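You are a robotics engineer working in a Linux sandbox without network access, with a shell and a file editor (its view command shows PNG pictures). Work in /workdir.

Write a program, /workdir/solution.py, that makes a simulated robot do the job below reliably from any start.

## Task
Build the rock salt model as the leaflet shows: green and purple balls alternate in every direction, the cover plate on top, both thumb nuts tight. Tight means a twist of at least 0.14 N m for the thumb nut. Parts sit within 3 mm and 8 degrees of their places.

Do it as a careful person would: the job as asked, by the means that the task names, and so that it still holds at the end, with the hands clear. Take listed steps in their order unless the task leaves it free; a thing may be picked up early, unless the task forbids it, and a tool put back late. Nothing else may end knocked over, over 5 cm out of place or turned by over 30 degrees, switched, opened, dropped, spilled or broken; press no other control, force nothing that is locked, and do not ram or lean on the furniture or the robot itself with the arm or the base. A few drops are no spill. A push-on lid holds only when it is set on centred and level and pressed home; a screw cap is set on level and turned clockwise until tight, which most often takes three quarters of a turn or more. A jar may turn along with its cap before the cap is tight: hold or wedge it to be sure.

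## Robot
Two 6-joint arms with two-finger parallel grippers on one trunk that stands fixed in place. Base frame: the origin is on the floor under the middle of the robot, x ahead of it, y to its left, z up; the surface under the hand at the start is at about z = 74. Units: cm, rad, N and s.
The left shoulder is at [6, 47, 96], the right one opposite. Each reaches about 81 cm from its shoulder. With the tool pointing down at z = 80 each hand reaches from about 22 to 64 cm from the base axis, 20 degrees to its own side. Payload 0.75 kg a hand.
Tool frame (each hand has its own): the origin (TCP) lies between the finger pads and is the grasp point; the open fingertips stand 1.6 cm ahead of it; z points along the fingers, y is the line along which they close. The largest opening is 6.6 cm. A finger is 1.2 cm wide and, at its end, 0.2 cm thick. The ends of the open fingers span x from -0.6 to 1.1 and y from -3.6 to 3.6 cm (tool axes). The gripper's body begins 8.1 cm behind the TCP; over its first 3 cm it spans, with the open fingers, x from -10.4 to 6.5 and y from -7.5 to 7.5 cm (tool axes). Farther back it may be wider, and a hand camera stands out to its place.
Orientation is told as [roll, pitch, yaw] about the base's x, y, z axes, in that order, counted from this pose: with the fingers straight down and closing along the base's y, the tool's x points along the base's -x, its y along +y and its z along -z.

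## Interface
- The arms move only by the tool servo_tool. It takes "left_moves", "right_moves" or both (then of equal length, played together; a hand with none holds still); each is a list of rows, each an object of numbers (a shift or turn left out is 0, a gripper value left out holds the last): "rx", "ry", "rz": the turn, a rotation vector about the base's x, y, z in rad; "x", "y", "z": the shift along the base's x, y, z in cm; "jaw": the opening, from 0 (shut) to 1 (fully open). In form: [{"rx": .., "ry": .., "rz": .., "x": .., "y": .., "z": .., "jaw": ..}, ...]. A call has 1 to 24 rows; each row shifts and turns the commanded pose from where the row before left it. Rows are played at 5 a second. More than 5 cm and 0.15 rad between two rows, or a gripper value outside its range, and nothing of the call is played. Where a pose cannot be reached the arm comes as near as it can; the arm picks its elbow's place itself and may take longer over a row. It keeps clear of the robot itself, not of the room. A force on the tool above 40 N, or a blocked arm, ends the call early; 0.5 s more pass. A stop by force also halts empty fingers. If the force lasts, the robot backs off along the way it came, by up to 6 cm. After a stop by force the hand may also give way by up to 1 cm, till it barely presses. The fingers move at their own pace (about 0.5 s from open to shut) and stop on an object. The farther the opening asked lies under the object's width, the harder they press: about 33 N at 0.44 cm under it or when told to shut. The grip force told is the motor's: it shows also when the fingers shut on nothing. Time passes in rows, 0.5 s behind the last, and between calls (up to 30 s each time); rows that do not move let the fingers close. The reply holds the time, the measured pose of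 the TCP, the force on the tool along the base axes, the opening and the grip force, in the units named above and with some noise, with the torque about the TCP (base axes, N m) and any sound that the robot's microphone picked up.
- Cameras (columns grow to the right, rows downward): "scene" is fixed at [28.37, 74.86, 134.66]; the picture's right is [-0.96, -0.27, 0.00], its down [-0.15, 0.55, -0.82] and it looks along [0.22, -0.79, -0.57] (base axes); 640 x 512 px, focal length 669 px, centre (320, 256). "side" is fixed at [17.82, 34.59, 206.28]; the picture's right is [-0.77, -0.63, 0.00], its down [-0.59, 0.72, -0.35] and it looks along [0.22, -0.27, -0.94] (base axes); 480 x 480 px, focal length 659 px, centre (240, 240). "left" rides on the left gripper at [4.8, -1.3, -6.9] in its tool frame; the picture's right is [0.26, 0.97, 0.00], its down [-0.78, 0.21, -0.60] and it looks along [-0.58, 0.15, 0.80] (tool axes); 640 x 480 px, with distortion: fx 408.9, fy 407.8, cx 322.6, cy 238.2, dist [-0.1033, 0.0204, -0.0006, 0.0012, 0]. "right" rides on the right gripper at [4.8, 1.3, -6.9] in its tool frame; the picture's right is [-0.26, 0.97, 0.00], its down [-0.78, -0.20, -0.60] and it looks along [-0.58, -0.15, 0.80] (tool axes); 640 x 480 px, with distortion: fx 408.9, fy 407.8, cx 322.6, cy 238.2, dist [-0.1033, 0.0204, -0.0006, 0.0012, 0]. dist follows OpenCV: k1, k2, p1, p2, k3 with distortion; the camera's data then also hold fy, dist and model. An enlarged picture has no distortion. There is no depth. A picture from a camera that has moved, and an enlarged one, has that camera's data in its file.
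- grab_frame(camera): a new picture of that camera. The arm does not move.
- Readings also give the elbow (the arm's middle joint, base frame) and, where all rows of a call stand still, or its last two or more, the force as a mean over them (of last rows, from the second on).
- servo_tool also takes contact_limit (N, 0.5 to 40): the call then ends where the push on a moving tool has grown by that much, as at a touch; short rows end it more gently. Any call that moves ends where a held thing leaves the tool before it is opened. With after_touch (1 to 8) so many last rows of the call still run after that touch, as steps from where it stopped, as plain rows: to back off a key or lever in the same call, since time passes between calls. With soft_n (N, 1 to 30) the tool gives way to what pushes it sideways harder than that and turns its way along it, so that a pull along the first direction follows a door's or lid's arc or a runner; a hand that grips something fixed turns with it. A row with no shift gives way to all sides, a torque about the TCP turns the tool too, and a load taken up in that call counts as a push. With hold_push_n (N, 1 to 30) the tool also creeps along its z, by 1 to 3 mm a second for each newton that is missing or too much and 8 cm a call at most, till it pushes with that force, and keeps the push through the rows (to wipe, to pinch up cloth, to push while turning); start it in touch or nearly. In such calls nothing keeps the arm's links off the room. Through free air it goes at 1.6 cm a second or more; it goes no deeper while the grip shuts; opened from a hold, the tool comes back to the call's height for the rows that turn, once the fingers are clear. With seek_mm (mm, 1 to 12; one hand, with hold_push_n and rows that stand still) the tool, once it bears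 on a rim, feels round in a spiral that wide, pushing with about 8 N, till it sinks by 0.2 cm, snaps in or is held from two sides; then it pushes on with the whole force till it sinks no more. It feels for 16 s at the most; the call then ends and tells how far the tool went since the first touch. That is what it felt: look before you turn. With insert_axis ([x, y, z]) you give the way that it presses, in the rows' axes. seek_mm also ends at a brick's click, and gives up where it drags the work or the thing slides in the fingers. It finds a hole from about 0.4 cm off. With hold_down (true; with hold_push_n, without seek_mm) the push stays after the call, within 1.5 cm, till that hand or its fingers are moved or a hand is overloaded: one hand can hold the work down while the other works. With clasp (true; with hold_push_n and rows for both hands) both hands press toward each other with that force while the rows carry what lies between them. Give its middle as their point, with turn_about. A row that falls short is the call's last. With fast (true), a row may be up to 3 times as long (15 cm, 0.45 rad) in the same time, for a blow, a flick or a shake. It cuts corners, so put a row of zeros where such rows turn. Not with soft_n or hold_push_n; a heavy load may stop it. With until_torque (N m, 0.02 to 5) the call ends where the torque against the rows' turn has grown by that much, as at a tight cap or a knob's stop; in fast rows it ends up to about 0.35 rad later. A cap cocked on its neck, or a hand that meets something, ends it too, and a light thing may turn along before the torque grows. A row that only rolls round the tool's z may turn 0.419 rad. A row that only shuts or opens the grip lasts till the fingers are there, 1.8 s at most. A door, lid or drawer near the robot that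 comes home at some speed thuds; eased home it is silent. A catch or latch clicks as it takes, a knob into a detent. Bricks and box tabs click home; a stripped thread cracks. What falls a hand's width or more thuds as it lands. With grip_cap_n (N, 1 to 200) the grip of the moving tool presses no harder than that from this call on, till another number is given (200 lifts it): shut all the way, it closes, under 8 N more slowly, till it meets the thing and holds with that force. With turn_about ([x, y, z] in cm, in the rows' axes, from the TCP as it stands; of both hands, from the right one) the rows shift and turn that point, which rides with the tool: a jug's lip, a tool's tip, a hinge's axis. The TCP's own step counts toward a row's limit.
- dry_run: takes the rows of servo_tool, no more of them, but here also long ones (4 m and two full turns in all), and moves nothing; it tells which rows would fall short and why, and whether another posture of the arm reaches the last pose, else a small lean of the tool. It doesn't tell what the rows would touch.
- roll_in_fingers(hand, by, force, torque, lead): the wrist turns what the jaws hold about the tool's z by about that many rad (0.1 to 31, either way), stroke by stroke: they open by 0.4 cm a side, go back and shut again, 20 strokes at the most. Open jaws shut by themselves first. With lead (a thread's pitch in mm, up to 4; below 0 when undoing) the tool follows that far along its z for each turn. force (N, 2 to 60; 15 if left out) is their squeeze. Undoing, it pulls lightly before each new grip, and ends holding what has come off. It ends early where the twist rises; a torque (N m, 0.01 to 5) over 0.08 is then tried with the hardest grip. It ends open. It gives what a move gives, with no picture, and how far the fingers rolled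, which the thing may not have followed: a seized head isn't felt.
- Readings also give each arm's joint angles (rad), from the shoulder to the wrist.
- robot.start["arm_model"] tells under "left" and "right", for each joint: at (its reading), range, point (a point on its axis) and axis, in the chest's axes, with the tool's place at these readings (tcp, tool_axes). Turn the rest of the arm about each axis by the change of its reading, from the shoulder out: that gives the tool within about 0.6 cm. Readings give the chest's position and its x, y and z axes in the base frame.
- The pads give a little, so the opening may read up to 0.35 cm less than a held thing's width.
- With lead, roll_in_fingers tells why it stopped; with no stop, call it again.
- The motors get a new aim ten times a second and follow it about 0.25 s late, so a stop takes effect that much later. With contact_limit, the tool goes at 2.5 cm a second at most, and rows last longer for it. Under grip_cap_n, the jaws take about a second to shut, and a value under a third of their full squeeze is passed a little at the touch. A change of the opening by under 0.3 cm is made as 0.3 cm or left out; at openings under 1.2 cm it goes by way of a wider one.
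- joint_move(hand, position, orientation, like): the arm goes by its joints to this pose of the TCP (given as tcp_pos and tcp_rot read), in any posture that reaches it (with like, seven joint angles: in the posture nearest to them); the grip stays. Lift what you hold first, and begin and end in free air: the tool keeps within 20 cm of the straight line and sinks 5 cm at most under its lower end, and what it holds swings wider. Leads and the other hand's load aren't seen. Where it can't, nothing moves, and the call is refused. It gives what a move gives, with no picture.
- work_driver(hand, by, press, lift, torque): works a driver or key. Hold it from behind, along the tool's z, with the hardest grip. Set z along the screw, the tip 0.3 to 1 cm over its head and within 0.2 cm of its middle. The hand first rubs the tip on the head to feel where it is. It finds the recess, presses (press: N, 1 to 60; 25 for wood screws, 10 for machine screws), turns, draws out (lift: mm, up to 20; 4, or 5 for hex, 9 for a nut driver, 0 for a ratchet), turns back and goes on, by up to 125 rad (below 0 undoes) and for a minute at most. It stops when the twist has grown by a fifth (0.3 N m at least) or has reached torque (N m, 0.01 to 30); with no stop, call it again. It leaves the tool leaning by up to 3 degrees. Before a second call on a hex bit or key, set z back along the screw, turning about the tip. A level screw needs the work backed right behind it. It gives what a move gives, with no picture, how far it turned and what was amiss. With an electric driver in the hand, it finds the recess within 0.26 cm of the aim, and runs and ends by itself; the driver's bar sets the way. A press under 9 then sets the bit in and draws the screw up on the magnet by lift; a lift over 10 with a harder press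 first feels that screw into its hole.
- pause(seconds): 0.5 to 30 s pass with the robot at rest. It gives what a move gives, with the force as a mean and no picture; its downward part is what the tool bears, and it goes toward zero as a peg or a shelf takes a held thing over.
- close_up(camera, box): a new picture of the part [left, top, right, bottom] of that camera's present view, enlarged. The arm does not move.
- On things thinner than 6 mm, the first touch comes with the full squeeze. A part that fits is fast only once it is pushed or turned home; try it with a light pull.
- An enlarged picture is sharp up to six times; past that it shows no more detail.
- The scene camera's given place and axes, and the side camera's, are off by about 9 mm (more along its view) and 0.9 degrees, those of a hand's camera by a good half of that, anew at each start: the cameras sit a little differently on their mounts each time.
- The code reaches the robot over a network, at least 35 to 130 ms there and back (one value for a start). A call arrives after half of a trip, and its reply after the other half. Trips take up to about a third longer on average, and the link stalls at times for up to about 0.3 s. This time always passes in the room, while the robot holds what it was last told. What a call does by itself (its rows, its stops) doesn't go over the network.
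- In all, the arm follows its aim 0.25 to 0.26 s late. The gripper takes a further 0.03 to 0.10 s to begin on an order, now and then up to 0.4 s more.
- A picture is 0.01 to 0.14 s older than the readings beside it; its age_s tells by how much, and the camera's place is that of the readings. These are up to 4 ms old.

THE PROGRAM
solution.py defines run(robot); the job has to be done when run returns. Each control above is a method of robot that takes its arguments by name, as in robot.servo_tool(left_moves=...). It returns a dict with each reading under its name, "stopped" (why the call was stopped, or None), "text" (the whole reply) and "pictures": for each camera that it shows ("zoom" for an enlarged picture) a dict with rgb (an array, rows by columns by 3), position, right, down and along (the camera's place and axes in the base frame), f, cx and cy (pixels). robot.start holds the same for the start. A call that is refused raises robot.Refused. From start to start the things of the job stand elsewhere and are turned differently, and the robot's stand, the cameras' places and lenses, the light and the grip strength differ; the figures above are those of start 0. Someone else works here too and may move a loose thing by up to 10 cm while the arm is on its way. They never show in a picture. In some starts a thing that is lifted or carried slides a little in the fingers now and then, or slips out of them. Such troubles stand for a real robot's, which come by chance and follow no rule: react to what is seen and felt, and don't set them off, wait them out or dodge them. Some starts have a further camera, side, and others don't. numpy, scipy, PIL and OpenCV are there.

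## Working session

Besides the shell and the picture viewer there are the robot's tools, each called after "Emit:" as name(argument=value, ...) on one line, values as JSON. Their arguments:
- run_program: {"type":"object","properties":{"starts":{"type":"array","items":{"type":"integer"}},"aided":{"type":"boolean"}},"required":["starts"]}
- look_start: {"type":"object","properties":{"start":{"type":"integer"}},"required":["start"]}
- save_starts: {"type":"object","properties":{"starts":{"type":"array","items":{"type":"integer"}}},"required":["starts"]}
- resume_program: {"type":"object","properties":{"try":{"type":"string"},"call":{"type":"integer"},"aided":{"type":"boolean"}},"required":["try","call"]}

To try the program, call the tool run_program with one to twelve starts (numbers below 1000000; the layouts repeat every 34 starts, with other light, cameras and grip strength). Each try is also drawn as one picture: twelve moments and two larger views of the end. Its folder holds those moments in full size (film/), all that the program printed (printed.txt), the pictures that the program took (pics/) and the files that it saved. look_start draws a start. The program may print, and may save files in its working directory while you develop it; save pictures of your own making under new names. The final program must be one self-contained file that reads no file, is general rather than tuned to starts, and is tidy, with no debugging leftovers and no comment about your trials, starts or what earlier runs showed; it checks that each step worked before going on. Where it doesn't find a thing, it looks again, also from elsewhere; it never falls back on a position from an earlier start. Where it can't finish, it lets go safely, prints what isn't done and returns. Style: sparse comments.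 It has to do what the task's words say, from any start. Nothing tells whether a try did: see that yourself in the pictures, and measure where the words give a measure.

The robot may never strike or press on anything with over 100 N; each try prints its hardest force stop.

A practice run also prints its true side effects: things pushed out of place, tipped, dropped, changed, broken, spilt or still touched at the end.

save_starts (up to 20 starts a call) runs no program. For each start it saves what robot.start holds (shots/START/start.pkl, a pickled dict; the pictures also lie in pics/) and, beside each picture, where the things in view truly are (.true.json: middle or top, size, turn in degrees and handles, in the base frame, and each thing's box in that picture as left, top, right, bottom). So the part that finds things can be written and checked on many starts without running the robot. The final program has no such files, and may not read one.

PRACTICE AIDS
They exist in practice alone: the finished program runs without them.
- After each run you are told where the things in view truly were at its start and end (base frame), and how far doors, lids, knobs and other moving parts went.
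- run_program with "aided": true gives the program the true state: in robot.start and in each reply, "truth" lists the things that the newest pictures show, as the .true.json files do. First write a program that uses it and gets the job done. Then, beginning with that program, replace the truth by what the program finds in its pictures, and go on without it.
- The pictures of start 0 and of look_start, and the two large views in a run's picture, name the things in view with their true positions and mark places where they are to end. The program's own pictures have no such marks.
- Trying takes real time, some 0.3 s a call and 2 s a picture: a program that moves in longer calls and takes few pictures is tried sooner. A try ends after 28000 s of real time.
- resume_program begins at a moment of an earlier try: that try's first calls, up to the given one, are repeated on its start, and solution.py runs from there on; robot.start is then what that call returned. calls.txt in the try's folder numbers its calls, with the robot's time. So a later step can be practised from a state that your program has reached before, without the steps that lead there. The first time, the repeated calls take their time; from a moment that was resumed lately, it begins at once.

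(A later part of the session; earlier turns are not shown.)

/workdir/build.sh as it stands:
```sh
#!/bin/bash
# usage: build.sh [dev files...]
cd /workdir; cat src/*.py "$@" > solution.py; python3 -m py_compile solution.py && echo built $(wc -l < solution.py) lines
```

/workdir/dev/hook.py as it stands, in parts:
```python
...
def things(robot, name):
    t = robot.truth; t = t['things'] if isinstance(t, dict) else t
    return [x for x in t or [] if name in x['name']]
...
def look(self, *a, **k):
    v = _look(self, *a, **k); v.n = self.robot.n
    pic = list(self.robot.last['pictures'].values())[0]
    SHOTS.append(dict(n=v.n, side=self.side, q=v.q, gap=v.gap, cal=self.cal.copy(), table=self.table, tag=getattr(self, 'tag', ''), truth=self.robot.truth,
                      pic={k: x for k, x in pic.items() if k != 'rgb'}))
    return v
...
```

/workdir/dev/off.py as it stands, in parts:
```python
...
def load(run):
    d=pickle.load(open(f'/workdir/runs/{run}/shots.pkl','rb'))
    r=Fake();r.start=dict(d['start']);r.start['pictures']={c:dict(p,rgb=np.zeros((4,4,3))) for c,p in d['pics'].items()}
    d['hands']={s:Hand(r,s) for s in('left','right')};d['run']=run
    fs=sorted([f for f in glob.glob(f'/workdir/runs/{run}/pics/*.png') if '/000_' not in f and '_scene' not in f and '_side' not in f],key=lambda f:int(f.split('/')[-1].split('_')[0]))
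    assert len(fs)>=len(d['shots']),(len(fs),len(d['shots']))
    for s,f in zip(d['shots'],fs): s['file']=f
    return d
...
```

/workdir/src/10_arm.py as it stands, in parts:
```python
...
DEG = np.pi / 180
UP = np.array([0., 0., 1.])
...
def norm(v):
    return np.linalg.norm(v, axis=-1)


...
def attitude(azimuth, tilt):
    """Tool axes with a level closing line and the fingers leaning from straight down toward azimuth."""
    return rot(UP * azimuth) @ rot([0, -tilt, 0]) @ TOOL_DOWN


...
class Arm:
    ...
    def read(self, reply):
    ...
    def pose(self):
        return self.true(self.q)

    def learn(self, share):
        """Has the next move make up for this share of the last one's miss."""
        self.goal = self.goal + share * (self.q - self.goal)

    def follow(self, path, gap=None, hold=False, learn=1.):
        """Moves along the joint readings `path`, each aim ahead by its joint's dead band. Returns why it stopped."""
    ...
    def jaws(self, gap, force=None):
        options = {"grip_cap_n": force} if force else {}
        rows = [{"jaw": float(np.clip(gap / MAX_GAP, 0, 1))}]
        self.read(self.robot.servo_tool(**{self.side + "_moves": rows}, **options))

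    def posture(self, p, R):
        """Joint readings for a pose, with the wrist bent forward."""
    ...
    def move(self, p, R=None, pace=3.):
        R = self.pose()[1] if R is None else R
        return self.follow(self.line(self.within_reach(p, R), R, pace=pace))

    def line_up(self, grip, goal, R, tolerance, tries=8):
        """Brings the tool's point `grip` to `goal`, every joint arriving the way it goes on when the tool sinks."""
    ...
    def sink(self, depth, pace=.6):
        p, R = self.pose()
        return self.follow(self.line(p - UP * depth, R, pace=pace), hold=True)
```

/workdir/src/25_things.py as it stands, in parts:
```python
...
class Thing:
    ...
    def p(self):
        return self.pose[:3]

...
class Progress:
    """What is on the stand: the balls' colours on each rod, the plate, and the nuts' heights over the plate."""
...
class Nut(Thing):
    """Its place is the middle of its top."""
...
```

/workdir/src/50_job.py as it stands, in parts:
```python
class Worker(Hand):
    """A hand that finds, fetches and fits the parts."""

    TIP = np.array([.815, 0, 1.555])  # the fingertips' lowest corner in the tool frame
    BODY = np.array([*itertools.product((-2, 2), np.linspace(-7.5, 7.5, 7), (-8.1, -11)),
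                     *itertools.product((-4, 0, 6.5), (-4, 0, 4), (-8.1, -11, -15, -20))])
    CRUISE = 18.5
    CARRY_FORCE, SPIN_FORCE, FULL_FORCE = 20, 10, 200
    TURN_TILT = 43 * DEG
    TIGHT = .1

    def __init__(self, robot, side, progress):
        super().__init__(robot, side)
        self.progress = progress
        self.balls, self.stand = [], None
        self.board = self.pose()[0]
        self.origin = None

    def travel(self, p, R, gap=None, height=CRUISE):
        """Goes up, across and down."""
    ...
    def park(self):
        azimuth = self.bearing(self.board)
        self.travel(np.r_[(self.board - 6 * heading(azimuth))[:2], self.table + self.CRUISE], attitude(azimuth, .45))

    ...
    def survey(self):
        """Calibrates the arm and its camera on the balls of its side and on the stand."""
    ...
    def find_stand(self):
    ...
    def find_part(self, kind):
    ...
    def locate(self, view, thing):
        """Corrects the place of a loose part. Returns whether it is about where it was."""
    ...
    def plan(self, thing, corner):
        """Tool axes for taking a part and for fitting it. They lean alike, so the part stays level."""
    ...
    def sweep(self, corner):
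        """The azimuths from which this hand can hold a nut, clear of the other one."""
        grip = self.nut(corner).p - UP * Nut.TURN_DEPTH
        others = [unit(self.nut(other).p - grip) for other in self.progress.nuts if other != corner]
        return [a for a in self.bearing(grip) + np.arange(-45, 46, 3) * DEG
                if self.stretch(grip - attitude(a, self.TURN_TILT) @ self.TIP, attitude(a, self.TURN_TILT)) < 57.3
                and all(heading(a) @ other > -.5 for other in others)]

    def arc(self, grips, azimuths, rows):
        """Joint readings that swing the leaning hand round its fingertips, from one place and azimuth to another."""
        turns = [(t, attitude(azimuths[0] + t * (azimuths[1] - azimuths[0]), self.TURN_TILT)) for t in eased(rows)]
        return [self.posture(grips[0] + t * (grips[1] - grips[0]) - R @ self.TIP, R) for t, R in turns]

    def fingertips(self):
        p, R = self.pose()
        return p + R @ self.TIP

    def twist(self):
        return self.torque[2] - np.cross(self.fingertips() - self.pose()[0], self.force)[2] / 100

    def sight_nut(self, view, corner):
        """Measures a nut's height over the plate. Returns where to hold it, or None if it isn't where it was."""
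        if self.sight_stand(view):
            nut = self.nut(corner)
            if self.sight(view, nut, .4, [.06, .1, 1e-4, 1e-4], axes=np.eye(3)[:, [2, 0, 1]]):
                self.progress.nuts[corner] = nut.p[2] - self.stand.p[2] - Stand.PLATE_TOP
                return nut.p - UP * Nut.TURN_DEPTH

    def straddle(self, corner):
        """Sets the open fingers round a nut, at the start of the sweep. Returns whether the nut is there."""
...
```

```bash
cd /workdir; cat src/30_balls.py src/40_hand.py; cat dev/hook.py dev/full.py; cat dev/ev.sh dev/show.sh
```

```text
def colour_mask(view, colour):
    r, g, b = cv2.split(cv2.GaussianBlur(view.image, (0, 0), 1.))
    if colour == "green":
        return (g - np.maximum(r, b) > .2 * (g + 12)) & (g - r > .36 * (g + 12))
    return (b - g > .27 * (b + 12)) & (r - g > .06 * (b + 12)) & (b > r)


def cone(rays):
    """Axis and half angle of the cone through these rays."""
    axis = np.linalg.lstsq(rays, np.ones(len(rays)), rcond=None)[0]
    return unit(axis), np.arccos(min(1 / norm(axis), 1))


def search_ball(view, axis, angle):
    """The cone near a rough one whose outline shows best."""
    spokes = around(axis, 48)
    step = max(.016 * angle, .8 / view.f)
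    grid = np.mgrid[-7:8, -7:8, -3:11].reshape(3, -1).T * step
    offsets = np.arange(-15, 22) * step
    lines = view.pixels(axis + np.tan(angle + offsets)[:, None, None] * spokes)
    contrast = norm(view.step(lines, unit(lines[-1] - lines[0]), max(1, step * view.f)))
    contrast = np.minimum(contrast, .45) * view.inside(lines)
    shifts = grid[:, :2] @ spokes[[0, 12]]
    index = np.rint((shifts @ spokes.T + grid[:, 2:] - offsets[0]) / step).astype(int)
    best = contrast[index, np.arange(48)].mean(1).argmax()
    return unit(axis + shifts[best]), angle + grid[best, 2]


def trace_ball(view, axis, angle, mask):
    """Sets a cone on a ball's outline. Returns it with the share of the outline seen, or None."""
    for reach in (2.5 + .01 * angle * view.f, 2):
        spokes = around(axis, 120)
        pixels = view.pixels(axis + np.tan(angle) * spokes)
        normals = unit(view.pixels(axis + np.tan(angle + .001) * spokes) - pixels)
        shift, good = view.snap(pixels, normals, reach)
        good &= view.sample(pixels - (2 + .2 * angle * view.f) * normals, mask) > .5
        rays, used = view.rays(pixels + shift[:, None] * normals), good
        for limit in (1.5, .9, .6):
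            if used.sum() < 25:
                return None
            axis, angle = cone(rays[used])
            used = good & (np.abs(np.arccos(rays @ axis) - angle) < max(limit / view.f, .006 * angle))
    return axis, angle, used.mean()


def see_balls(view, colour):
    """Centres, in the camera's frame, of the balls of one colour, each with the share of its outline seen."""
    mask = colour_mask(view, colour).astype(np.uint8)
    random, found = np.random.default_rng(0), []
    for contour in cv2.findContours(mask, cv2.RETR_EXTERNAL, cv2.CHAIN_APPROX_NONE)[0]:
        pixels = contour[view.inside(contour[:, 0], 1), 0]
        if len(pixels) < 20:
            continue
        rays = view.rays(pixels)
        for _ in range(5):
            if len(rays) < 20:
                break
            first, spread = random.integers(0, len(rays), (200, 1)), random.integers(5, len(rays) // 3, (200, 1))
            a, b, c = rays[(first + spread * np.arange(3)) % len(rays)].transpose(1, 0, 2)
            axes = unit(np.cross(b - a, c - a))
            axes *= np.sign(axes[:, 2:])
            angles = np.arccos(np.clip((axes * a).sum(1), -1, 1))
            size = angles * view.f
            off = np.abs(np.arccos(np.clip(axes @ rays.T, -1, 1)) - angles[:, None]) * view.f
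            hits = off < 1 + .008 * np.minimum(size, 150)[:, None]
            score = hits.sum(1) * ((size > 5) & (angles < .45) & (hits.sum(1) > 1.4 * size))
            if score.max() < 15:
                break
            axis, angle = cone(rays[hits[score.argmax()]])
            rays = rays[rays @ axis < np.cos(angle + 3 / view.f)]
            ball = trace_ball(view, *search_ball(view, axis, angle), mask.astype(np.float32))
            if ball and ball[2] > .3 and all(unit(other) @ ball[0] < np.cos(.3 * ball[1]) for other, _ in found):
                found.append((ball[0] * Ball.RADIUS[colour] / np.sin(ball[1]), ball[2]))
    return found


def marks(points, planes, weight, offset=0.):
    """Rows that each say: this point lies `offset` in front of this plane through the camera."""
    column = np.ones((len(planes), 1))
    return np.c_[column * points, planes, column * offset, column * np.reshape(weight, (-1, 1))]


def misfit(rows, local):
    return ((rows[:, 3:6] * local).sum(1) - rows[:, 6]) / norm(local) * rows[:, 7]


def ball_marks(view, centre, radius):
    bearing = marks(np.zeros(3), around(unit(centre), 4)[:2], view.f / .4)
    return np.r_[bearing, marks(np.zeros(3), unit(centre)[None], view.f * radius / norm(centre), norm(centre))]


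class Hand(Arm):
    """An arm with its camera. It learns its calibration, and where things are, from its own pictures."""

    def __init__(self, robot, side):
        super().__init__(robot, side)
        self.table = 74.
        self.seen = []
        self.load = self.grip = None

    def place_camera(self, view):
        (p, R), (eye, axes) = self.true(view.q), self.eye()
        view.p, view.R = p + R @ eye, R @ axes
        return view

    def look(self, box=None):
        if box is None:
            view = View(self.robot.grab_frame(camera=self.side)["pictures"][self.side])
        else:
            view = View(self.robot.close_up(camera=self.side, box=[int(v) for v in box])["pictures"]["zoom"])
        R = view.R @ self.mount[1].T
        view.q = self.q = self.inverse(view.p - R @ self.mount[0], R, model=self.forward)
        view.gap = self.gap
        if self.load:
            p, R = self.pose()
            self.load.put(p + R @ self.grip[0], R @ self.grip[1])
        return self.place_camera(view)

    def vantage(self, target, azimuth, tilt, distance, roll=0.):
        """The pose from which the camera sees `target` clear of the fingers and their load."""
        R = attitude(azimuth, tilt) @ rot(UP * roll)
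        eye, axes = self.eye()
        return target - R @ (eye + distance * axes @ unit([.4 * self.sign if self.load else 0, -.255, 1])), R

    def adjust(self):
        """Fits the calibration, the table's height and the things' places to all that was seen."""
        things = list({id(thing): thing for _, thing, _ in self.seen if thing}.values())
        joints = np.array([q for q, _, _ in self.seen])
        rows = np.concatenate([rows for _, _, rows in self.seen])
        sighting = np.repeat(np.arange(len(self.seen)), [len(rows) for _, _, rows in self.seen])
        owner = np.array([things.index(thing) if thing else -1 for _, thing, _ in self.seen])[sighting]
        rests = np.array([thing.rest for thing in things])
        before = np.array([thing.pose[:4] for thing in things]).reshape(-1, 4)
        count = len(self.cal)

        def residuals(x):
            cal, table, poses = x[:count], x[count], x[count + 1:].reshape(-1, 4)
            (p, R), (eye, axes) = self.true(joints, cal), self.eye(cal)
            poses0 = np.r_[poses, np.zeros((1, 4))]
            world = apply(rot(poses0[:, 3:] * UP)[owner], rows[:, :3]) + poses0[owner, :3]
            tool = np.where(owner[:, None] < 0, rows[:, :3], ((world - p[sighting])[:, None] @ R[sighting])[:, 0])
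            return np.r_[misfit(rows, (tool - eye) @ axes), cal / self.CAL_SIGMA, (table - 74) / .5,
                         (poses[:, 2] - table - rests) / .03, (poses - before).ravel() / 10]

        x = solve(residuals, np.r_[self.cal, self.table, before.ravel()], len(rows))
        self.cal, self.table = x[:count], x[count]
        for thing, pose in zip(things, x[count + 1:].reshape(-1, 4)):
            thing.pose[:4] = pose
        return np.median(np.abs(residuals(x)[:len(rows)]))

    def note_fingers(self, view, search=False):
        edges = finger_edges(view.gap)
        eye, axes = self.eye()
        if search:
            grid = np.mgrid[-1.5:1.51:.1, -1.5:1.51:.1, -1.5:1.51:.1].reshape(3, -1).T
            pixels, normals = view.across((edges[:, :3] - eye - grid[:, None]) @ axes, edges[:, 3:] @ axes)
            score = np.clip(view.step(pixels, normals, 3).mean(-1), -.2, .6).mean(1)
            eye = eye + grid[score.argmax()]
        pixels, normals = view.across((edges[:, :3] - eye) @ axes, edges[:, 3:] @ axes)
        shift, good = view.snap(pixels, normals, 5, rising=True)
        good &= view.step(pixels + shift[:, None] * normals, normals, 3).mean(-1) > .3
        if good.sum() > 20:
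            planes = view.planes(pixels + shift[:, None] * normals, normals)
            self.seen.append((view.q, None, marks(edges[good, :3], planes[good], view.f)))

    def spot_balls(self, view, slack):
        """The balls on the boards that a picture shows, each with its centre in the camera's frame."""
        found = []
        for colour in Ball.RADIUS:
            for centre, share in see_balls(view, colour):
                ball, ray = Ball(colour, view.p + view.R @ centre), view.R @ centre
                drop = self.table + ball.rest - view.p[2]
                if share > .5 and abs(ray[2] - drop) < slack + .05 * abs(drop):
                    found.append((ball, centre))
        return found

    def note_balls(self, view, balls, slack):
        """Matches the balls in a picture to `balls`, which may all be off by `slack`, and adds the new ones."""
        found = [(ball, centre) for ball, centre in self.spot_balls(view, slack) if norm(centre) < 40]
        shifts = [known.p - ball.p for ball, _ in found for known in balls
                  if known.colour == ball.colour and norm(known.p - ball.p) < slack + 1.5]

        def twin(ball, shift):
            near = [known for known in balls if known.colour == ball.colour and norm(known.p - ball.p - shift) < 2.2]
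            return near[0] if near else None

        shift = max(shifts, default=np.zeros(3),
                    key=lambda s: sum(bool(twin(ball, s)) for ball, _ in found) - .1 * norm(s))
        for ball, centre in found:
            known = twin(ball, shift)
            if not known:
                balls.append(ball)
            self.seen.append((view.q, known or ball, ball_marks(view, centre, ball.radius)))

    def unhidden(self, view, local):
        """Which points, in the camera's frame, are in the picture and not behind a finger."""
        eye, axes = self.eye()
        rays = unit(local)
        free = view.inside(view.pixels(local), 6) & (rays[..., 2] > .6)
        edges = finger_edges(view.gap)[[0, 8, 14, 22, 30, 36]]
        planes = unit(np.cross(edges[:, :3] - eye, edges[:, 3:])) @ axes
        behind = rays @ planes.T < .012
        return free & ~behind[..., :3].all(-1) & ~behind[..., 3:].all(-1)

    def outline(self, view, thing):
        edges = thing.edges((view.p - thing.p) @ thing.R)
        points = thing.world(edges[:, :3])
        spheres = self.load.spheres() if self.load and self.load is not thing else []
        return edges[self.unhidden(view, view.local(points)) & visible(view.p, points, spheres)]

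    def search(self, view, thing, span, step, turns=(0,), axes=np.eye(3)):
        """Shifts a thing along two axes and turns it about the third to where its edges show best.

        Returns their contrast.
        """
        edges = self.outline(view, thing)
        shifts = np.mgrid[-span:span + step / 2:step, -span:span + step / 2:step, 0:1].reshape(3, -1).T @ axes.T
        width = max(1.5, .5 * step * view.f / norm(thing.p - view.p))
        best = 0, thing.p, thing.R
        for turn in turns if len(edges) else ():
            R = rot(axes[:, 2] * turn) @ thing.R
            local = view.local(edges[:, :3] @ R.T + thing.p + shifts[:, None])
            score = np.minimum(norm(view.step(*view.across(local, edges[:, 3:] @ R.T @ view.R), width)), .7).mean(1)
            if score.max() > best[0]:
                best = score.max(), thing.p + shifts[score.argmax()], R
        thing.put(*best[1:])
        return best[0]

    def trace(self, view, thing, reach):
        edges = self.outline(view, thing)
        if len(edges) < 12:
            return np.zeros((0, 8)), 12
        pixels, normals = view.across(view.local(thing.world(edges[:, :3])), edges[:, 3:] @ thing.R.T @ view.R)
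        shift, good = view.snap(pixels, normals, reach)
        planes = view.planes(pixels + shift[:, None] * normals, normals)
        return marks(edges[good, :3], planes[good], min(view.f, 600)), len(edges)

    def fit(self, view, thing, sigma, reaches=(5, 3, 2)):
        """Sets a thing on its edges in a picture. Returns the share of them that agree, and their marks."""
        before, sigma = thing.pose.copy(), np.repeat(sigma, [2, 1, 1, 2])

        def residuals(pose):
            local = view.local(rows[:, :3] @ axes_of(pose).T + pose[:3])
            return np.r_[misfit(rows, local), (pose - before) / sigma]

        for reach in reaches:
            rows, count = self.trace(view, thing, reach)
            if len(rows) < 12:
                return 0., rows
            thing.pose = solve(residuals, thing.pose, len(rows), 5)
        return (np.abs(residuals(thing.pose)[:len(rows)]) < 1).sum() / count, rows

    def sight(self, view, thing, span, sigma, turns=(0,), axes=np.eye(3)):
        """Corrects the pose of a thing that is about where it was. Returns whether it is."""
        before = thing.pose.copy()
        share = self.fit(view, thing, sigma)[0]
        if share < .8:
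            near, thing.pose = thing.pose, before.copy()
            self.search(view, thing, span, span / 10, turns, axes)
            self.search(view, thing, span / 8, span / 40, axes=axes)
            other = self.fit(view, thing, sigma)[0]
            if other < share + .08:
                thing.pose = near
            share = max(share, other)
        self.share = share
        if share < .55:
            thing.pose = before
        return share >= .55

    def top_view(self, view, height, scale):
        """The picture laid onto a level plane: its points, their log colours and which of them show."""
        points = np.mgrid[25:85:scale, -45:45:scale, height:height + .5][..., 0].transpose(1, 2, 0)
        local = view.local(points)
        shown = self.unhidden(view, local) & (norm(local) < 50)
        shown &= visible(view.p, points, self.load.spheres() if self.load else [])
        return points, np.log(view.sample(view.pixels(local)) + 10), shown

    def spot_stand(self, view, progress):
        """Looks for the dark square of the base, then for the turn at which collars, threads and balls fit."""
        points, colours, shown = self.top_view(view, self.table + Stand.rest, .2)
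        if not shown.any():
            return None
        r, g, b = cv2.GaussianBlur(colours, (0, 0), 1.5).transpose(2, 0, 1)
        green = g - (r + b) / 2
        dark = (g < np.median(g[shown]) - .12) & (green < np.percentile(green[shown], 70) - .07)
        votes = np.where(shown, np.where(dark, 1, -1), 0).astype(np.float32)
        offsets = np.mgrid[-10:10.1:.2, -10:10.1:.2].transpose(1, 2, 0)
        best = .35, None, None
        for turn in np.arange(-45, 45, 5) * DEG:
            reach = np.abs(offsets @ rot(UP * turn)[:2, :2]).max(-1)
            kernel = (reach < Stand.HALF) * 1. - ((reach > Stand.HALF + .4) & (reach < Stand.HALF + 2))
            score = cv2.filter2D(votes, -1, kernel / np.abs(kernel).sum(), borderType=cv2.BORDER_CONSTANT)
            if score.max() > best[0]:
                best = score.max(), points[np.unravel_index(score.argmax(), score.shape)], turn
        if best[1] is None:
            return None
        found = []
        for quarter in (0, np.pi / 2):
            stand = Stand(best[1], best[2] + quarter, progress)
            self.search(view, stand, .9, .1, np.arange(-4, 5) * DEG)
            self.search(view, stand, .2, .03)
            share = self.fit(view, stand, [1, .3, .1, 1e-4])[0]
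            found.append((self.search(view, stand, 0, .01), share, stand))
        _, share, stand = max(found, key=lambda item: item[0])
        return stand if share > .55 else None

    def spot_holes(self, view, height):
        """Dark spots on a level plane, each with how yellow and how bright it is around them."""
        points, colours, shown = self.top_view(view, height, .1)
        reach = norm(np.mgrid[-2:2.01:.1, -2:2.01:.1].transpose(1, 2, 0))

        def mean(image, inner, outer):
            ring = (reach >= inner) & (reach < outer)
            return cv2.filter2D(image, -1, ring / ring.sum())

        r, g, b = cv2.split(colours)
        depth = np.where(shown, mean(g, .45, .8) - mean(g, 0, .18), 0)
        peaks = np.argwhere((depth > .35) & (depth == cv2.dilate(depth, np.ones((9, 9)))))
        peaks = tuple(peaks[np.argsort(-depth[tuple(peaks.T)])[:40]].T)
        yellow = np.minimum(r, g) - b
        return points[peaks], (mean(yellow, .45, .8) - mean(yellow, 1.3, 2))[peaks], mean(b, .45, .8)[peaks]

    def spot_plate(self, view):
        points, _, bright = self.spot_holes(view, self.table + Plate.rest)
        best = .7, None
        for a, b in itertools.permutations(points[bright > np.log(np.median(view.image) + 10) + .2][:12], 2):
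            scale = Stand.PITCH / norm(b - a)
            if .93 < scale < 1.13:
                centre = view.p + ((a + b + np.cross(UP, b - a)) / 2 - view.p) * scale
                plate = Plate(centre, wrap(np.arctan2(*(b - a)[1::-1]), np.pi / 2))
                if self.search(view, plate, .2, .05) > .25:
                    share = self.fit(view, plate, [.5, .5, .1, 1e-4])[0]
                    best = max(best, (share, plate), key=lambda item: item[0])
        return best[1]

    def spot_nuts(self, view):
        points, yellow, _ = self.spot_holes(view, self.table + Nut.rest)
        nuts = []
        for point in points[yellow > .1]:
            found = []
            for height in (Nut.rest, Nut.under):
                nut = Nut(view.p + (point - view.p) * (self.table + height - view.p[2]) / (point[2] - view.p[2]))
                contrast = self.search(view, nut, .2, .03)
                found.append((contrast, self.fit(view, nut, [.3, .15, 1e-4, 1e-4], reaches=(3, 2))[0], nut))
            contrast, share, nut = max(found, key=lambda item: item[0])
            if share > .6 and contrast > .3:
                nuts.append(nut)
        return nuts


import pickle, time
np.set_printoptions(precision=2, suppress=True, linewidth=200, legacy='1.25')
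LOG = open('log.txt', 'w')
SHOTS = []
def log(*a):
    print(*a, file=LOG, flush=True)
class Tap:
    def __init__(s, robot):
        s.robot = robot; s.start = robot.start; s.Refused = robot.Refused; s.n = getattr(Tap, "first", 0); s.truth = robot.start.get('truth'); s.time = 0
    def __getattr__(s, name):
        def call(**kw):
            r = getattr(s.robot, name)(**kw); s.n += 1
            if r.get('truth'): s.truth = r['truth']
            s.time = r.get('time_s', s.time); s.last = r
            if r.get('stopped'): log('  #%d STOP' % s.n, r['stopped'])
            if 'sound' in r.get('text', '').lower() or 'heard' in r.get('text', '').lower(): log('  #%d TEXT' % s.n, [l for l in r['text'].split('\n') if 'sound' in l.lower() or 'heard' in l.lower()])
            return r
        return call
def things(robot, name):
    t = robot.truth; t = t['things'] if isinstance(t, dict) else t
    return [x for x in t or [] if name in x['name']]
_look = Hand.look
def look(self, *a, **k):
    v = _look(self, *a, **k); v.n = self.robot.n
    pic = list(self.robot.last['pictures'].values())[0]
    SHOTS.append(dict(n=v.n, side=self.side, q=v.q, gap=v.gap, cal=self.cal.copy(), table=self.table, tag=getattr(self, 'tag', ''), truth=self.robot.truth,
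                      pic={k: x for k, x in pic.items() if k != 'rgb'}))
    return v
Hand.look = look
def dump(robot, **more):
    pickle.dump(dict(start={k: v for k, v in robot.start.items() if k != 'pictures'}, pics={c: {k: x for k, x in p.items() if k != 'rgb'} for c, p in robot.start['pictures'].items()}, shots=SHOTS, **more), open('shots.pkl', 'wb'))

def tt(robot, name, p):
    ts = things(robot, name)
    if not ts: return ''
    t = min(ts, key=lambda t: norm(t['centre'] - p))
    return 'T%s y%d t%d' % (t['centre'], t['yaw'], t['tilt'])
def spy(name, before=None, after=None):
    old = getattr(Worker, name)
    def new(self, *a, **k):
        if before: log('#%d' % self.robot.n, self.side[0], name, before(self, *a, **k))
        tag = getattr(self, 'tag', ''); self.tag = name
        r = old(self, *a, **k)
        self.tag = tag
        if after:
            s = after(self, r, *a, **k)
            if s is not None: log('  #%d' % self.robot.n, self.side[0], name, s)
        return r
    setattr(Worker, name, new)
def azt(R): return '(%d,%d)' % (np.arctan2(R[1, 2], R[0, 2]) / DEG, np.arccos(-R[2, 2]) / DEG)
def kind(t): return t.name.split()[-1] if hasattr(t, 'name') else 'stand'
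spy('survey', after=lambda s, r: (r, len(s.balls), '%.2f' % getattr(s, 'misfit', -1), s.cal[:9] / DEG, '%.2f' % s.table, s.stand.pose[:4]))
spy('scan', lambda s, *a: '')
spy('find_stand', after=lambda s, r: s.stand.pose[:4])
spy('plan', after=lambda s, r, t, c: '%s %s %s %s %s' % (t.name, c, t.p, azt(r[0]), azt(r[1])))
spy('locate', after=lambda s, r, v, t: '%s %s %s' % (r, t.p, tt(s.robot, kind(t), t.p)))
spy('pick', after=lambda s, r, t, R: '%s %s gap %.2f' % (r, getattr(s, 'miss', ''), s.gap))
spy('sight_load', after=lambda s, r, v: '%s grip %s lean %s q %.2f gap %.2f at %s %s' % (r, s.grip[0], s.load.pose[4:] / DEG, getattr(s, 'share', 0), s.gap, (s.load.p - s.stand.p) @ s.stand.R, tt(s.robot, kind(s.load), s.load.p)))
spy('sight_stand', after=lambda s, r, v: None if s.tag == 'sight_nut' and r else '%s q %.2f %s' % (r, s.share, s.stand.pose[:4]))
spy('thread', after=lambda s, r, *a: (r, s.miss))
spy('confirm', after=lambda s, r, *a: (r, getattr(s, 'cover', None)))
spy('sight_nut', after=lambda s, r, v, c: None if r is not None else 'FAIL q %.2f' % s.share)
spy('tighten', lambda s, c: (c, len(s.sweep(c))), lambda s, r, c: (r, tt(s.robot, 'nut', s.nut(c).p)))
def note(s, c, live, miss, errors, twists, lean):
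    if not getattr(s, 'leaned', None) is lean: s.leaned = lean; log('   lean', np.round(lean[1:] * 100).astype(int).tolist())
    log('  #%d %s %s h %.2f m %s e %s tw %s g %.0f %s|%s' % (s.robot.n, s.side[0], 'L' if live else 'd', s.progress.nuts[c], str(np.round(miss * 100).astype(int).tolist()).replace(' ', ''),
        str(np.round(errors[1:] * 100).astype(int).tolist()).replace(' ', ''), str(np.round(np.array(twists) * 100).astype(int).tolist()).replace(' ', ''), s.reply[s.side + '_grip_force'],
        tt(s.robot, 'nut', s.nut(c).p), tt(s.robot, 'plate', s.nut(c).p)))
Worker.note = note
HANDS, STATES = [], {}
_init = Worker.__init__
def init(self, *a):
    _init(self, *a); HANDS.append(self)
Worker.__init__ = init
def checkpoint(name):
    old = getattr(Worker, name)
    def new(self, *a, **k):
        keep = lambda h: {k: v for k, v in h.__dict__.items() if k in ('cal', 'table', 'drag', 'goal', 'q', 'board', 'origin', 'gap')}
        STATES[self.robot.n] = pickle.dumps(dict(name=name, side=self.side, args=a, progress=self.progress.__dict__, time=self.robot.time,
            hands={h.side: dict(keep(h), stand=h.stand.pose, balls=[(b.colour, b.p) for b in h.balls]) for h in HANDS}))
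        log('#%d CHECK' % self.robot.n, self.side[0], name, a)
        return old(self, *a, **k)
    setattr(Worker, name, new)
for name in ('add_ball', 'add_plate', 'add_nut', 'tighten'): checkpoint(name)
_run = run
def run(robot):
    robot = Tap(robot)
    try: _run(robot)
    finally: dump(robot, states=STATES); log('END', robot.n, robot.time, len(SHOTS))
#!/bin/bash
# unusual events of runs
for d in "$@"; do echo "== $d $(tail -1 $d/printed.txt)"; grep -E "STOP|False|FAIL|find_stand" $d/log.txt | grep -v "^  #[0-9]\{1,2\} . find_stand" | sed -e 's/T\[/[/g; s/, /,/g; s/  */ /g; s/the commanded pose is now the measured one//' | cut -c1-${W:-120} | head -${N:-6}; done
show () 
{ 
    awk -v a=$2 -v b=$3 '{match($0,/#[0-9]+/); n=substr($0,RSTART+1,RLENGTH-1)+0; if(n>=a&&n<=b)print}' runs/$1/log.txt | sed -e 's/T\[/[/g; s/, /,/g; s/  */ /g' | cut -c1-${4:-140}
}
show "$@"
```

```bash
cd /workdir; sed -i 's/    TIGHT = .1$/    TIGHT = .07/' src/50_job.py; cat > dev/e10.py <<'EOF'


def _run(robot):
    progress = Progress()
    h = Worker(robot, "right", progress)
    h.survey(); h.park()
    nut = h.find_part(Nut)
    R, _ = h.plan(nut, (1, 1))
    for force in (0, 10, 15, 200, 200, 0):
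        goal = lambda height: np.r_[nut.p[:2], nut.p[2] - .5 + height]
        h.travel(goal(4.5) - R @ h.TIP, R, 3.6, height=8)
        for _ in range(2):
            h.locate(h.look(), nut)
            h.move(goal(2.5) - R @ h.TIP, R, 1.5)
            h.line_up(h.TIP, goal(2.5), R, .15)
        h.sink(2.5, 1.)
        if force: h.jaws(0, force)
        rec = []
        for i in range(14):
            z = nut.p[2] - h.fingertips()[2]
            rec.append('%.2f:%.1f' % (z, h.force[2]))
            if z > 1.2: break
            h.read(robot.servo_tool(right_moves=[dict(z=-.1)] * 3))
            if h.reply['stopped']: break
        print(force, 'grip %.1f gap %.2f' % (h.reply['right_grip_force'], h.gap), ' '.join(rec))
        h.read(robot.servo_tool(right_moves=[dict(z=.1 * i)] * 3))
        h.jaws(3.6)
        h.move(h.pose()[0] + UP * 4)
EOF
./build.sh dev/hook.py dev/full.py dev/e10.py
```

```text
built 1530 lines
```

Emit:
run_program(starts=[127,104], aided=true)

```text
start 127: the program ran to its end; ended at 222 s after 180 calls; force stops 0; side effects: none; picture: runs/028_start127/film.png
truly, at the start (base frame, cm): sodium ball middle [48.9, -18.2, 76.3], turned -87.0 degrees; sodium ball middle [43.1, -24.5, 76.3], turned -87.0 degrees; chloride ball middle [49.3, -24.2, 77.2], turned -87.0 degrees; chloride ball middle [48.6, -12.2, 77.2], turned -87.0 degrees; sodium ball middle [42.4, -12.5, 76.3], turned -87.0 degrees; sodium ball middle [42.1, 14.8, 76.3], turned -125.0 degrees; chloride ball middle [42.7, -18.5, 77.2], turned -87.0 degrees; chloride ball middle [45.6, 19.7, 77.2], turned -125.0 degrees; sodium ball middle [37.0, 18.3, 76.3], turned -125.0 degrees; sodium ball middle [40.5, 23.3, 76.3], turned -125.0 degrees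; chloride ball middle [49.0, 24.6, 77.2], turned -125.0 degrees; chloride ball middle [43.9, 28.2, 77.2], turned -125.0 degrees; cover plate middle [60.6, -20.1, 76.0], turned -77.0 degrees; thumb nut middle [59.2, -13.9, 75.5], turned 103.0 degrees; thumb nut middle [62.1, -26.4, 75.5], turned 103.0 degrees; peg board middle [45.8, -18.4, 75.1], turned -87.0 degrees
truly, at the end (base frame, cm): sodium ball middle [48.9, -17.9, 76.3], turned -86.0 degrees; sodium ball middle [43.1, -24.3, 76.3], turned -86.0 degrees; chloride ball middle [49.2, -23.9, 77.2], turned -86.0 degrees; chloride ball middle [48.5, -11.9, 77.2], turned -64.0 degrees; sodium ball middle [42.3, -12.3, 76.3], turned -86.0 degrees; sodium ball middle [42.1, 14.8, 76.3], turned -125.0 degrees; chloride ball middle [42.7, -18.3, 77.2], turned -86.0 degrees; chloride ball middle [45.6, 19.7, 77.2], turned -125.0 degrees; sodium ball middle [37.0, 18.3, 76.3], turned -125.0 degrees; sodium ball middle [40.5, 23.3, 76.3], turned -125.0 degrees; chloride ball middle [49.0, 24.6, 77.2], turned -125.0 degrees; chloride ball middle [43.9, 28.2, 77.2], turned -125.0 degrees; cover plate middle [58.9, -20.4, 76.0], turned -71.0 degrees; thumb nut middle [58.4, -13.4, 75.5], turned 117.0 degrees; thumb nut middle [61.0, -26.4, 75.5], turned 109.0 degrees; parts board middle [58.9, -20.4, 74.8], turned -71.0 degrees
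0 grip 0.0 gap 3.59 0.53:4.9 0.83:4.9 1.15:5.1 1.35:5.2
10 grip 8.4 gap 2.03 0.33:1.4 0.35:5.9 0.33:5.8 0.56:7.7 0.65:9.2 0.86:10.7 1.13:10.9 1.16:13.9 1.13:13.9 1.11:17.6 1.11:17.6 1.09:18.8 1.09:21.2 1.05:20.6
15 grip 13.6 gap 1.99 0.32:3.7 0.31:6.7 0.33:8.2 0.33:10.0 0.44:10.8 0.61:11.7 0.67:12.4 0.75:13.4 0.89:13.6 0.92:14.3 0.92:18.2 0.92:19.5 0.90:20.4 0.91:21.9
200 grip 23.4 gap 1.99 0.36:5.1 0.36:6.9 0.36:8.3 0.37:10.6 0.38:10.5 0.36:12.2 0.39:13.0 0.42:14.5 0.65:14.6 0.82:14.7 0.91:15.9 0.96:19.0 0.98:20.5 0.95:21.9
200 grip 23.2 gap 1.99 0.31:4.0 0.32:5.6 0.34:8.0 0.32:9.1 0.32:11.6 0.33:11.3 0.34:12.9 0.42:15.6 0.69:15.1 0.78:16.5 0.85:16.2 0.94:17.8 0.99:19.9 1.01:19.7
0 grip 1.1 gap 3.63 0.42:4.4 0.77:5.2 1.02:5.2 1.19:6.4 1.10:9.0 1.07:10.3 1.07:10.1 1.06:11.6 1.05:14.7 1.07:14.7 1.04:16.9 1.07:18.9 1.36:16.1

start 104: the program ran to its end; ended at 203 s after 158 calls; force stops 0; side effects: none; picture: runs/028_start104/film.png
truly, at the start (base frame, cm): sodium ball middle [52.9, -20.7, 76.3], turned -75.0 degrees; sodium ball middle [48.4, -28.1, 76.3], turned -75.0 degrees; chloride ball middle [54.4, -26.5, 77.2], turned -75.0 degrees; chloride ball middle [51.3, -14.9, 77.2], turned -75.0 degrees; sodium ball middle [45.3, -16.6, 76.3], turned -75.0 degrees; sodium ball middle [51.9, 13.9, 76.3], turned -81.0 degrees; chloride ball middle [46.9, -22.3, 77.2], turned -75.0 degrees; chloride ball middle [51.1, 19.9, 77.2], turned -81.0 degrees; sodium ball middle [45.8, 13.0, 76.3], turned -81.0 degrees; sodium ball middle [44.9, 18.9, 76.3], turned -81.0 degrees; chloride ball middle [50.2, 25.8, 77.2], turned -81.0 degrees; chloride ball middle [44.0, 24.9, 77.2], turned -81.0 degrees; cover plate middle [64.8, -23.7, 76.0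], turned -87.0 degrees; thumb nut middle [64.4, -17.3, 75.5], turned 93.0 degrees; thumb nut middle [65.2, -30.1, 75.5], turned 93.0 degrees; peg board middle [49.9, -21.5, 75.1], turned -75.0 degrees
truly, at the end (base frame, cm): sodium ball middle [52.9, -20.7, 76.3], turned -75.0 degrees; sodium ball middle [48.4, -28.1, 76.3], turned -75.0 degrees; chloride ball middle [54.4, -26.5, 77.2], turned -75.0 degrees; chloride ball middle [51.3, -14.9, 77.2], turned -75.0 degrees; sodium ball middle [45.3, -16.6, 76.3], turned -75.0 degrees; sodium ball middle [51.9, 13.9, 76.3], turned -81.0 degrees; chloride ball middle [46.9, -22.3, 77.2], turned -75.0 degrees; chloride ball middle [51.1, 19.9, 77.2], turned -81.0 degrees; sodium ball middle [45.8, 13.0, 76.3], turned -81.0 degrees; sodium ball middle [44.9, 18.9, 76.3], turned -81.0 degrees; chloride ball middle [50.2, 25.8, 77.2], turned -81.0 degrees; chloride ball middle [44.0, 24.9, 77.2], turned -81.0 degrees; cover plate middle [64.4, -23.3, 76.0], turned -90.0 degrees; thumb nut middle [65.0, -16.3, 75.5], turned 86.0 degrees; thumb nut middle [64.4, -29.7, 75.5], turned 90.0 degrees; parts board middle [64.4, -23.3, 74.8], turned -90.0 degrees
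0 grip 0.1 gap 3.60 0.09:5.2 0.42:3.7 0.78:4.6 1.13:4.1 1.32:6.2
10 grip 9.7 gap 2.04 0.52:3.7 0.53:6.6 0.53:8.2 0.53:8.3 0.56:9.7 0.74:11.0 0.79:11.5 0.99:11.9 1.20:11.8
15 grip 15.5 gap 2.01 0.42:3.0 0.43:6.1 0.41:7.8 0.43:9.0 0.43:10.5 0.46:11.4 0.61:11.4 0.67:13.0 0.79:14.1 0.81:15.0 0.89:16.4 1.03:17.2 1.24:16.5
200 grip 30.8 gap 1.95 0.38:2.4 0.39:5.4 0.40:7.7 0.42:9.6 0.40:11.7 0.40:12.2 0.39:13.6 0.44:15.2 0.44:16.5 0.42:17.8 0.43:17.8 0.46:19.9 0.59:21.0 0.67:20.9
200 grip 31.6 gap 1.95 0.32:3.6 0.31:4.0 0.32:7.0 0.32:8.3 0.35:9.4 0.32:12.0 0.33:13.2 0.34:13.1 0.33:15.5 0.34:16.4 0.35:16.7 0.35:18.8 0.42:20.1 0.51:20.4
0 grip 0.2 gap 3.54 0.38:3.9 0.62:4.3 0.88:4.0 1.32:3.9
```

```bash
cd /workdir
python3 - <<'EOF'
import pickle
d=pickle.load(open('runs/026_start127/shots.pkl','rb'))
t=d['shots'][-1]['truth']
t=t['things'] if isinstance(t,dict) else t
for x in t:
    if 'ball' not in x['name']: print(x)
EOF
for d in runs/026_*; do echo $d $(grep -E "^  #[0-9]+ l L" $d/log.txt | tail -1 | grep -o "g [0-9]*") $(grep -E "^  #[0-9]+ r L" $d/log.txt | tail -1 | grep -o "g [0-9]*"); done; grep CHECK runs/026_start127/log.txt | tail -4; grep -E " L " runs/026_start127/log.txt | tail -7 | cut -c1-200; cat dev/resume.py dev/mkres.py dev/e9.py; head -c 600 dev/st.py
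```

```text
{'name': 'cover plate', 'centre': [51.8, 1.5, 86.3], 'size': [5.6, 5.6, 0.8], 'yaw': 3.0, 'tilt': 0, 'foot_top_z': [85.9, 86.7]}
{'name': 'thumb nut', 'centre': [50.3, -0.3, 87.4], 'size': [2.1, 2.1, 1.4], 'yaw': 60.0, 'tilt': 0, 'foot_top_z': [86.7, 88.1]}
{'name': 'thumb nut', 'centre': [53.4, 3.3, 87.4], 'size': [2.1, 2.1, 1.4], 'yaw': 154.0, 'tilt': 0, 'foot_top_z': [86.7, 88.1]}
{'name': 'lattice stand', 'centre': [51.9, 1.5, 80.9], 'size': [12.0, 12.0, 13.8], 'yaw': -86.0, 'tilt': 0, 'foot_top_z': [74.0, 87.8]}
runs/026_start101
runs/026_start104 g 31 g 31
runs/026_start106 g 27
runs/026_start108 g 25 g 25
runs/026_start110 g 28 g 28
runs/026_start113 g 33 g 33
runs/026_start114 g 34 g 33
runs/026_start116
runs/026_start119
runs/026_start121 g 33 g 33
runs/026_start124 g 30 g 30
runs/026_start127 g 24 g 23
#380 CHECK r add_nut ((1, 1),)
#410 CHECK l tighten ((1, 1),)
#777 CHECK r add_nut ((-1, -1),)
#854 CHECK r tighten ((-1, -1),)
  #1065 r L h 1.55 m [4,20,11] e [[8,-1,-8],[13,-8,-6],[15,-21,-8],[18,-26,-9]] tw [14,8,13,11] g 9 T[50.3, -0.2, 87.5] y35 t0|T[51.8, 1.6, 86.3] y4 t0
  #1074 r L h 1.53 m [4,16,5] e [[6,3,-1],[13,-5,-1],[14,-13,-4],[16,-22,-4]] tw [16,4,17,17] g 9 T[50.3, -0.2, 87.5] y-54 t0|T[51.8, 1.6, 86.3] y4 t0
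  #1083 r L h 1.51 m [10,9,8] e [[-2,2,-7],[1,-3,-8],[8,-7,-8],[8,-17,-8]] tw [14,4,8,18] g 23 T[50.3, -0.2, 87.4] y-146 t0|T[51.8, 1.6, 86.3] y4 t0
  #1092 r L h 1.49 m [0,9,11] e [[10,2,-2],[12,-1,-2],[20,-7,-2],[18,-14,-1]] tw [16,3,11,14] g 23 T[50.3, -0.3, 87.4] y123 t0|T[51.8, 1.6, 86.3] y4 t0
  #1101 r L h 1.45 m [-1,3,2] e [[5,5,-1],[10,1,-1],[19,-9,-5],[33,-12,-3]] tw [21,10,29,35] g 23 T[50.3, -0.3, 87.4] y61 t0|T[51.8, 1.5, 86.3] y3 t0
  #1110 r L h 1.46 m [3,11,12] e [[5,-2,-6],[4,-9,-4],[14,-9,-4],[31,-17,-3]] tw [32,18,27,31] g 23 T[50.3, -0.3, 87.4] y60 t0|T[51.8, 1.5, 86.3] y3 t0
  #1119 r L h 1.46 m [4,-5,-5] e [[1,7,-4],[0,-1,-3],[3,-2,-2],[21,-5,-3]] tw [34,14,30,30] g 23 T[50.3, -0.3, 87.4] y59 t0|T[51.8, 1.5, 86.3] y3 t0

import base64
def prepare(hands):
    for h in hands:
        st = dict(ST['hands'][h.side]); pose = st.pop('stand'); balls = st.pop('balls')
        h.stand = Stand(pose[:3], pose[3], h.progress); h.balls = [Ball(c, p) for c, p in balls]
        h.read(NOW); h.goal = h.q
        h.__dict__.update(st)
    hands[0].progress.__dict__.update(ST['progress'])
_run2 = run
def run(robot):
    global ST, NOW
    saved = pickle.loads(base64.b64decode(SAVED)); NOW = robot.start
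    ST = saved[min(saved, key=lambda t: abs(t - NOW['time_s']))]
    class Shell:
        start = dict(ST['start'], pictures={c: dict(p, rgb=np.zeros((4, 4, 3))) for c, p in ST['pics'].items()})
        def __getattr__(s, name): return getattr(robot, name)
    Tap.first = ST['n']
    _run2(Shell())
# usage: mkres.py RUN:CALL ...  -> dev/st.py ; build with dev/hook.py dev/full.py dev/st.py dev/resume.py
import sys,pickle,re,base64,numpy as np
out={}
for arg in sys.argv[1:]:
    run,n=arg.split(':');n=int(n)
    d=pickle.load(open(f'/workdir/runs/{run}/shots.pkl','rb'))
    if 'states' in d: st=pickle.loads(d['states'][n])
    else:
        log=open(f'/workdir/runs/{run}/log.txt').read().split('\n');hands={}
        log=[l for l in log if (m:=re.match(r'\s*#(\d+)',l)) and int(m.group(1))<=n]
        for side in ('left','right'):
            s=[s for s in d['shots'] if s['side']==side and s['n']<=n][-1]
            l=[x for x in log if side[0]+' sight_stand True' in x][-1]
            p=[float(x) for x in l.split('[')[-1].strip(']\n ').split()]
            hands[side]=dict(cal=s['cal'],table=s['table'],stand=np.r_[p,0,0],balls=[],board=np.array([47,20 if side=='left' else -20,77.]))
        stacks={c:(['green','purple','green'] if c[0]==c[1] else ['purple','green','purple']) for c in [(1,1),(-1,-1),(-1,1),(1,-1)]}
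        st=dict(progress=dict(stacks=stacks,covered=True),hands=hands)
    t=float(open(f'/workdir/runs/{run}/calls.txt').read().split('\n')[n-1].split()[1])
    out[t]=dict(st,n=n,start={k:v for k,v in d['start'].items() if k not in('truth','text')},pics={c:d['pics'][c] for c in('left','right')})
open('/workdir/dev/st.py','w').write('\n\nSAVED = %r\n'%base64.b64encode(pickle.dumps(out)))

def build(hands, progress):
    h = hands[0]; c = (1, 1); progress.nuts[c] = 1.42
    h.straddle(c); sw = h.sweep(c); a, b = max(sw), min(sw)
    h.learn(1); g = h.fingertips() - UP * .25; at = a
    for step, force in [(6, 0), (6, 0), (6, 0), (6, 200), (6, 0), (6, 200), (8.3, 0), (8.3, 200), (8.3, 0), (8.3, 200), (3, 0), (3, 200), (3, 0), (3, 200), (1.5, 0), (1.5, 200), (6, 10), (6, 0), (6, 15)]:
        h.follow(h.arc([g, g], [at, a + 7 * DEG], 16) + h.arc([g, g], [a + 7 * DEG, a], 5), learn=0)
        place = h.sight_nut(h.look(), c); miss = h.fingertips() - place
        if force: h.jaws(0, force)
        at = a - 45 * DEG
        Rs = [attitude(x, h.TURN_TILT) for x in np.linspace(a, at, int(45 / step) + 1)[1:]]
        h.follow([h.posture(g - R @ h.TIP, R) for R in Rs], learn=0)
        tw = [h.twist()]; yaw = [np.arctan2(*h.pose()[1][1::-1, 1]) / DEG]; gf = h.reply['left_grip_force']
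        for k in range(3):
            h.read(h.robot.pause(seconds=.5)); tw.append(h.twist()); yaw.append(np.arctan2(*h.pose()[1][1::-1, 1]) / DEG)
        log('X', step, 'g %.0f' % gf, np.round(np.array(tw) * 100).astype(int), np.array(yaw), miss, tt(h.robot, 'nut', g))
        if force: h.jaws(Nut.width + 2)
        g = g - .5 * miss
    h.move(h.pose()[0] + UP * 4)


SAVED = b'gASV+xUAAAAAAAB9lEdAk7IAAAAAAH2UKIwEbmFtZZSMB2FkZF9udXSUjARzaWRllIwFcmlnaHSUjARhcmdzlEr/////Sv////+GlIWUjAhwcm9ncmVzc5R9lCiMBnN0YWNrc5R9lChLAUsBhpRdlCiMBWdyZWVulIwGcHVycGxllGgPZWgHXZQoaA9oEGgPZUr/////SwGGlF2UKGgQaA9oEGVLAUr/////hpRdlChoEGgPaBBldYwHY292ZXJlZJSIjARudXRzlH2UaA2MFm51bXB5Ll9jb3JlLm11bHRpYXJyYXmUjAZzY2FsYXKUk5SMBW51bXB5lIwFZHR5cGWUk5SMAmY4lImIh5RSlChLA4wBPJROTk5K/////0r/////SwB0lGJDCHCp5C2lXPY/lIaUUpRzjAV0aWdodJRdlGgNYXWMBHRpbWWUR0CTsgAAAAAAjAVoYW5kc5R9lCiMBGxlZnSUfZQojANjYWyUaBmMDF9yZWNvbnN0cnVjdJSTlGgcjAduZGFycmF5lJOUSwCFlEMBYpSHlFKUKEsBSxSFlGgejAJmOJSJiIeUUpQoSwNoIk5O
```

```bash
cd /workdir; python3 - <<'EOF'
s=open('dev/mkres.py').read()
s=s.replace("run,n=arg.split(':');n=int(n)","run,n,*m=arg.split(':');n=int(n)")
s=s.replace("if 'states' in d: st=pickle.loads(d['states'][n])","""if 'states' in d:
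        st=pickle.loads(d['states'][int(m[0]) if m else n])
        if m:
            for side,h in st['hands'].items():
                for k in ('q','goal','drag','gap'): h.pop(k)""")
open('dev/mkres.py','w').write(s)
EOF
python3 dev/mkres.py 026_start127:1092:854
cat > dev/e11.py <<'EOF'


def rel(h, c):
    n = min(things(h.robot, 'nut'), key=lambda t: norm(t['centre'] - h.nut(c).p))
    p = things(h.robot, 'plate')
    return '%d/%s' % (n['yaw'], '%d' % p[0]['yaw'] if p else '?')


def build(hands, progress):
    h = hands[1]; c = (-1, -1); progress.nuts[c] = 1.47
    h.jaws(Nut.width + 2); h.move(h.pose()[0] + UP * 4); h.find_stand()
    h.straddle(c); sw = h.sweep(c); a = max(sw) - 20 * DEG
    h.learn(1); g = h.fingertips() - UP * .25; at = max(sw)
    out = []
    for force in [0, 0, 0] + [3] * 3 + [5, 5, 0, 8, 8, 11, 11, 0, 14, 14, 18, 18, 0] + [200] * 8 + [0]:
        h.follow(h.arc([g, g], [at, a + 7 * DEG], 12) + h.arc([g, g], [a + 7 * DEG, a], 5), learn=0)
        place = h.sight_nut(h.look(), c); miss = h.fingertips() - place
        out.append('>' + rel(h, c) + '\n')
        if force: h.jaws(0, force)
        at = a - 45 * DEG
        Rs = [attitude(x, h.TURN_TILT) for x in np.linspace(a, at, 9)[1:]]
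        h.follow([h.posture(g - R @ h.TIP, R) for R in Rs], learn=0)
        out.append('g%.1f tw %d miss %.2f ' % (h.reply['right_grip_force'], h.twist() * 100, norm(miss)))
        if force: h.jaws(Nut.width + 2)
        g = g - .5 * miss
    h.move(h.pose()[0] + UP * 4)
    print(''.join(out))
EOF
./build.sh dev/hook.py dev/full.py dev/st.py dev/resume.py dev/e11.py; sed -n 1090,1093p runs/026_start127/calls.txt | cut -c1-150
```

```text
built 1551 lines
1090 1795.8 s servo_tool
1091 1797.5 s servo_tool
1092 1799.4 s servo_tool
1093 1800.8 s servo_tool
```

Emit:
resume_program(try="026_start127", call=1092, aided=true)

```text
start 127: the program ran to its end; ended at 1822 s after 22 calls; force stops 0; side effects: none; picture: runs/029_start127/film.png
truly, at the start (base frame, cm): sodium ball middle [48.9, -18.2, 76.3], turned -87.0 degrees; sodium ball middle [43.1, -24.5, 76.3], turned -87.0 degrees; chloride ball middle [49.3, -24.2, 77.2], turned -87.0 degrees; chloride ball middle [48.6, -12.2, 77.2], turned -87.0 degrees; sodium ball middle [42.4, -12.5, 76.3], turned -87.0 degrees; sodium ball middle [42.1, 14.8, 76.3], turned -125.0 degrees; chloride ball middle [42.7, -18.5, 77.2], turned -87.0 degrees; chloride ball middle [45.6, 19.7, 77.2], turned -125.0 degrees; sodium ball middle [37.0, 18.3, 76.3], turned -125.0 degrees; sodium ball middle [40.5, 23.3, 76.3], turned -125.0 degrees; chloride ball middle [49.0, 24.6, 77.2], turned -125.0 degrees; chloride ball middle [43.9, 28.2, 77.2], turned -125.0 degrees; cover plate middle [60.6, -20.1, 76.0], turned -77.0 degrees; thumb nut middle [59.2, -13.9, 75.5], turned 103.0 degrees; thumb nut middle [62.1, -26.4, 75.5], turned 103.0 degrees; peg board middle [45.8, -18.4, 75.1], turned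 -87.0 degrees
truly, at the end (base frame, cm): chloride ball middle [53.7, 0.1, 80.8], turned -36.0 degrees; chloride ball middle [50.3, -0.2, 83.9], turned -36.0 degrees; sodium ball middle [50.3, -0.2, 80.9], turned -36.0 degrees; sodium ball middle [50.0, 3.1, 83.9], turned -162.0 degrees; chloride ball middle [50.3, -0.3, 77.8], turned -33.0 degrees; chloride ball middle [50.1, 3.1, 80.8], turned -164.0 degrees; sodium ball middle [50.0, 3.1, 77.8], turned -168.0 degrees; chloride ball middle [53.4, 3.4, 83.9], turned -164.0 degrees; chloride ball middle [53.3, 3.3, 77.8], turned -173.0 degrees; cover plate middle [51.8, 1.6, 86.3], turned 4.0 degrees; thumb nut middle [50.3, -0.3, 87.4], turned 124.0 degrees; thumb nut middle [53.4, 3.4, 87.4], turned 155.0 degrees; peg board middle [42.8, 21.9, 75.1], turned -126.0 degrees; peg board middle [45.4, -18.6, 75.1], turned -86.0 degrees; wash bottle middle [47.5, -40.0, 78.2], turned -99.0 degrees; parts board middle [60.5, -20.1, 74.8], turned -77.0 degrees
Not finished: the right hand doesn't find the stand.
```

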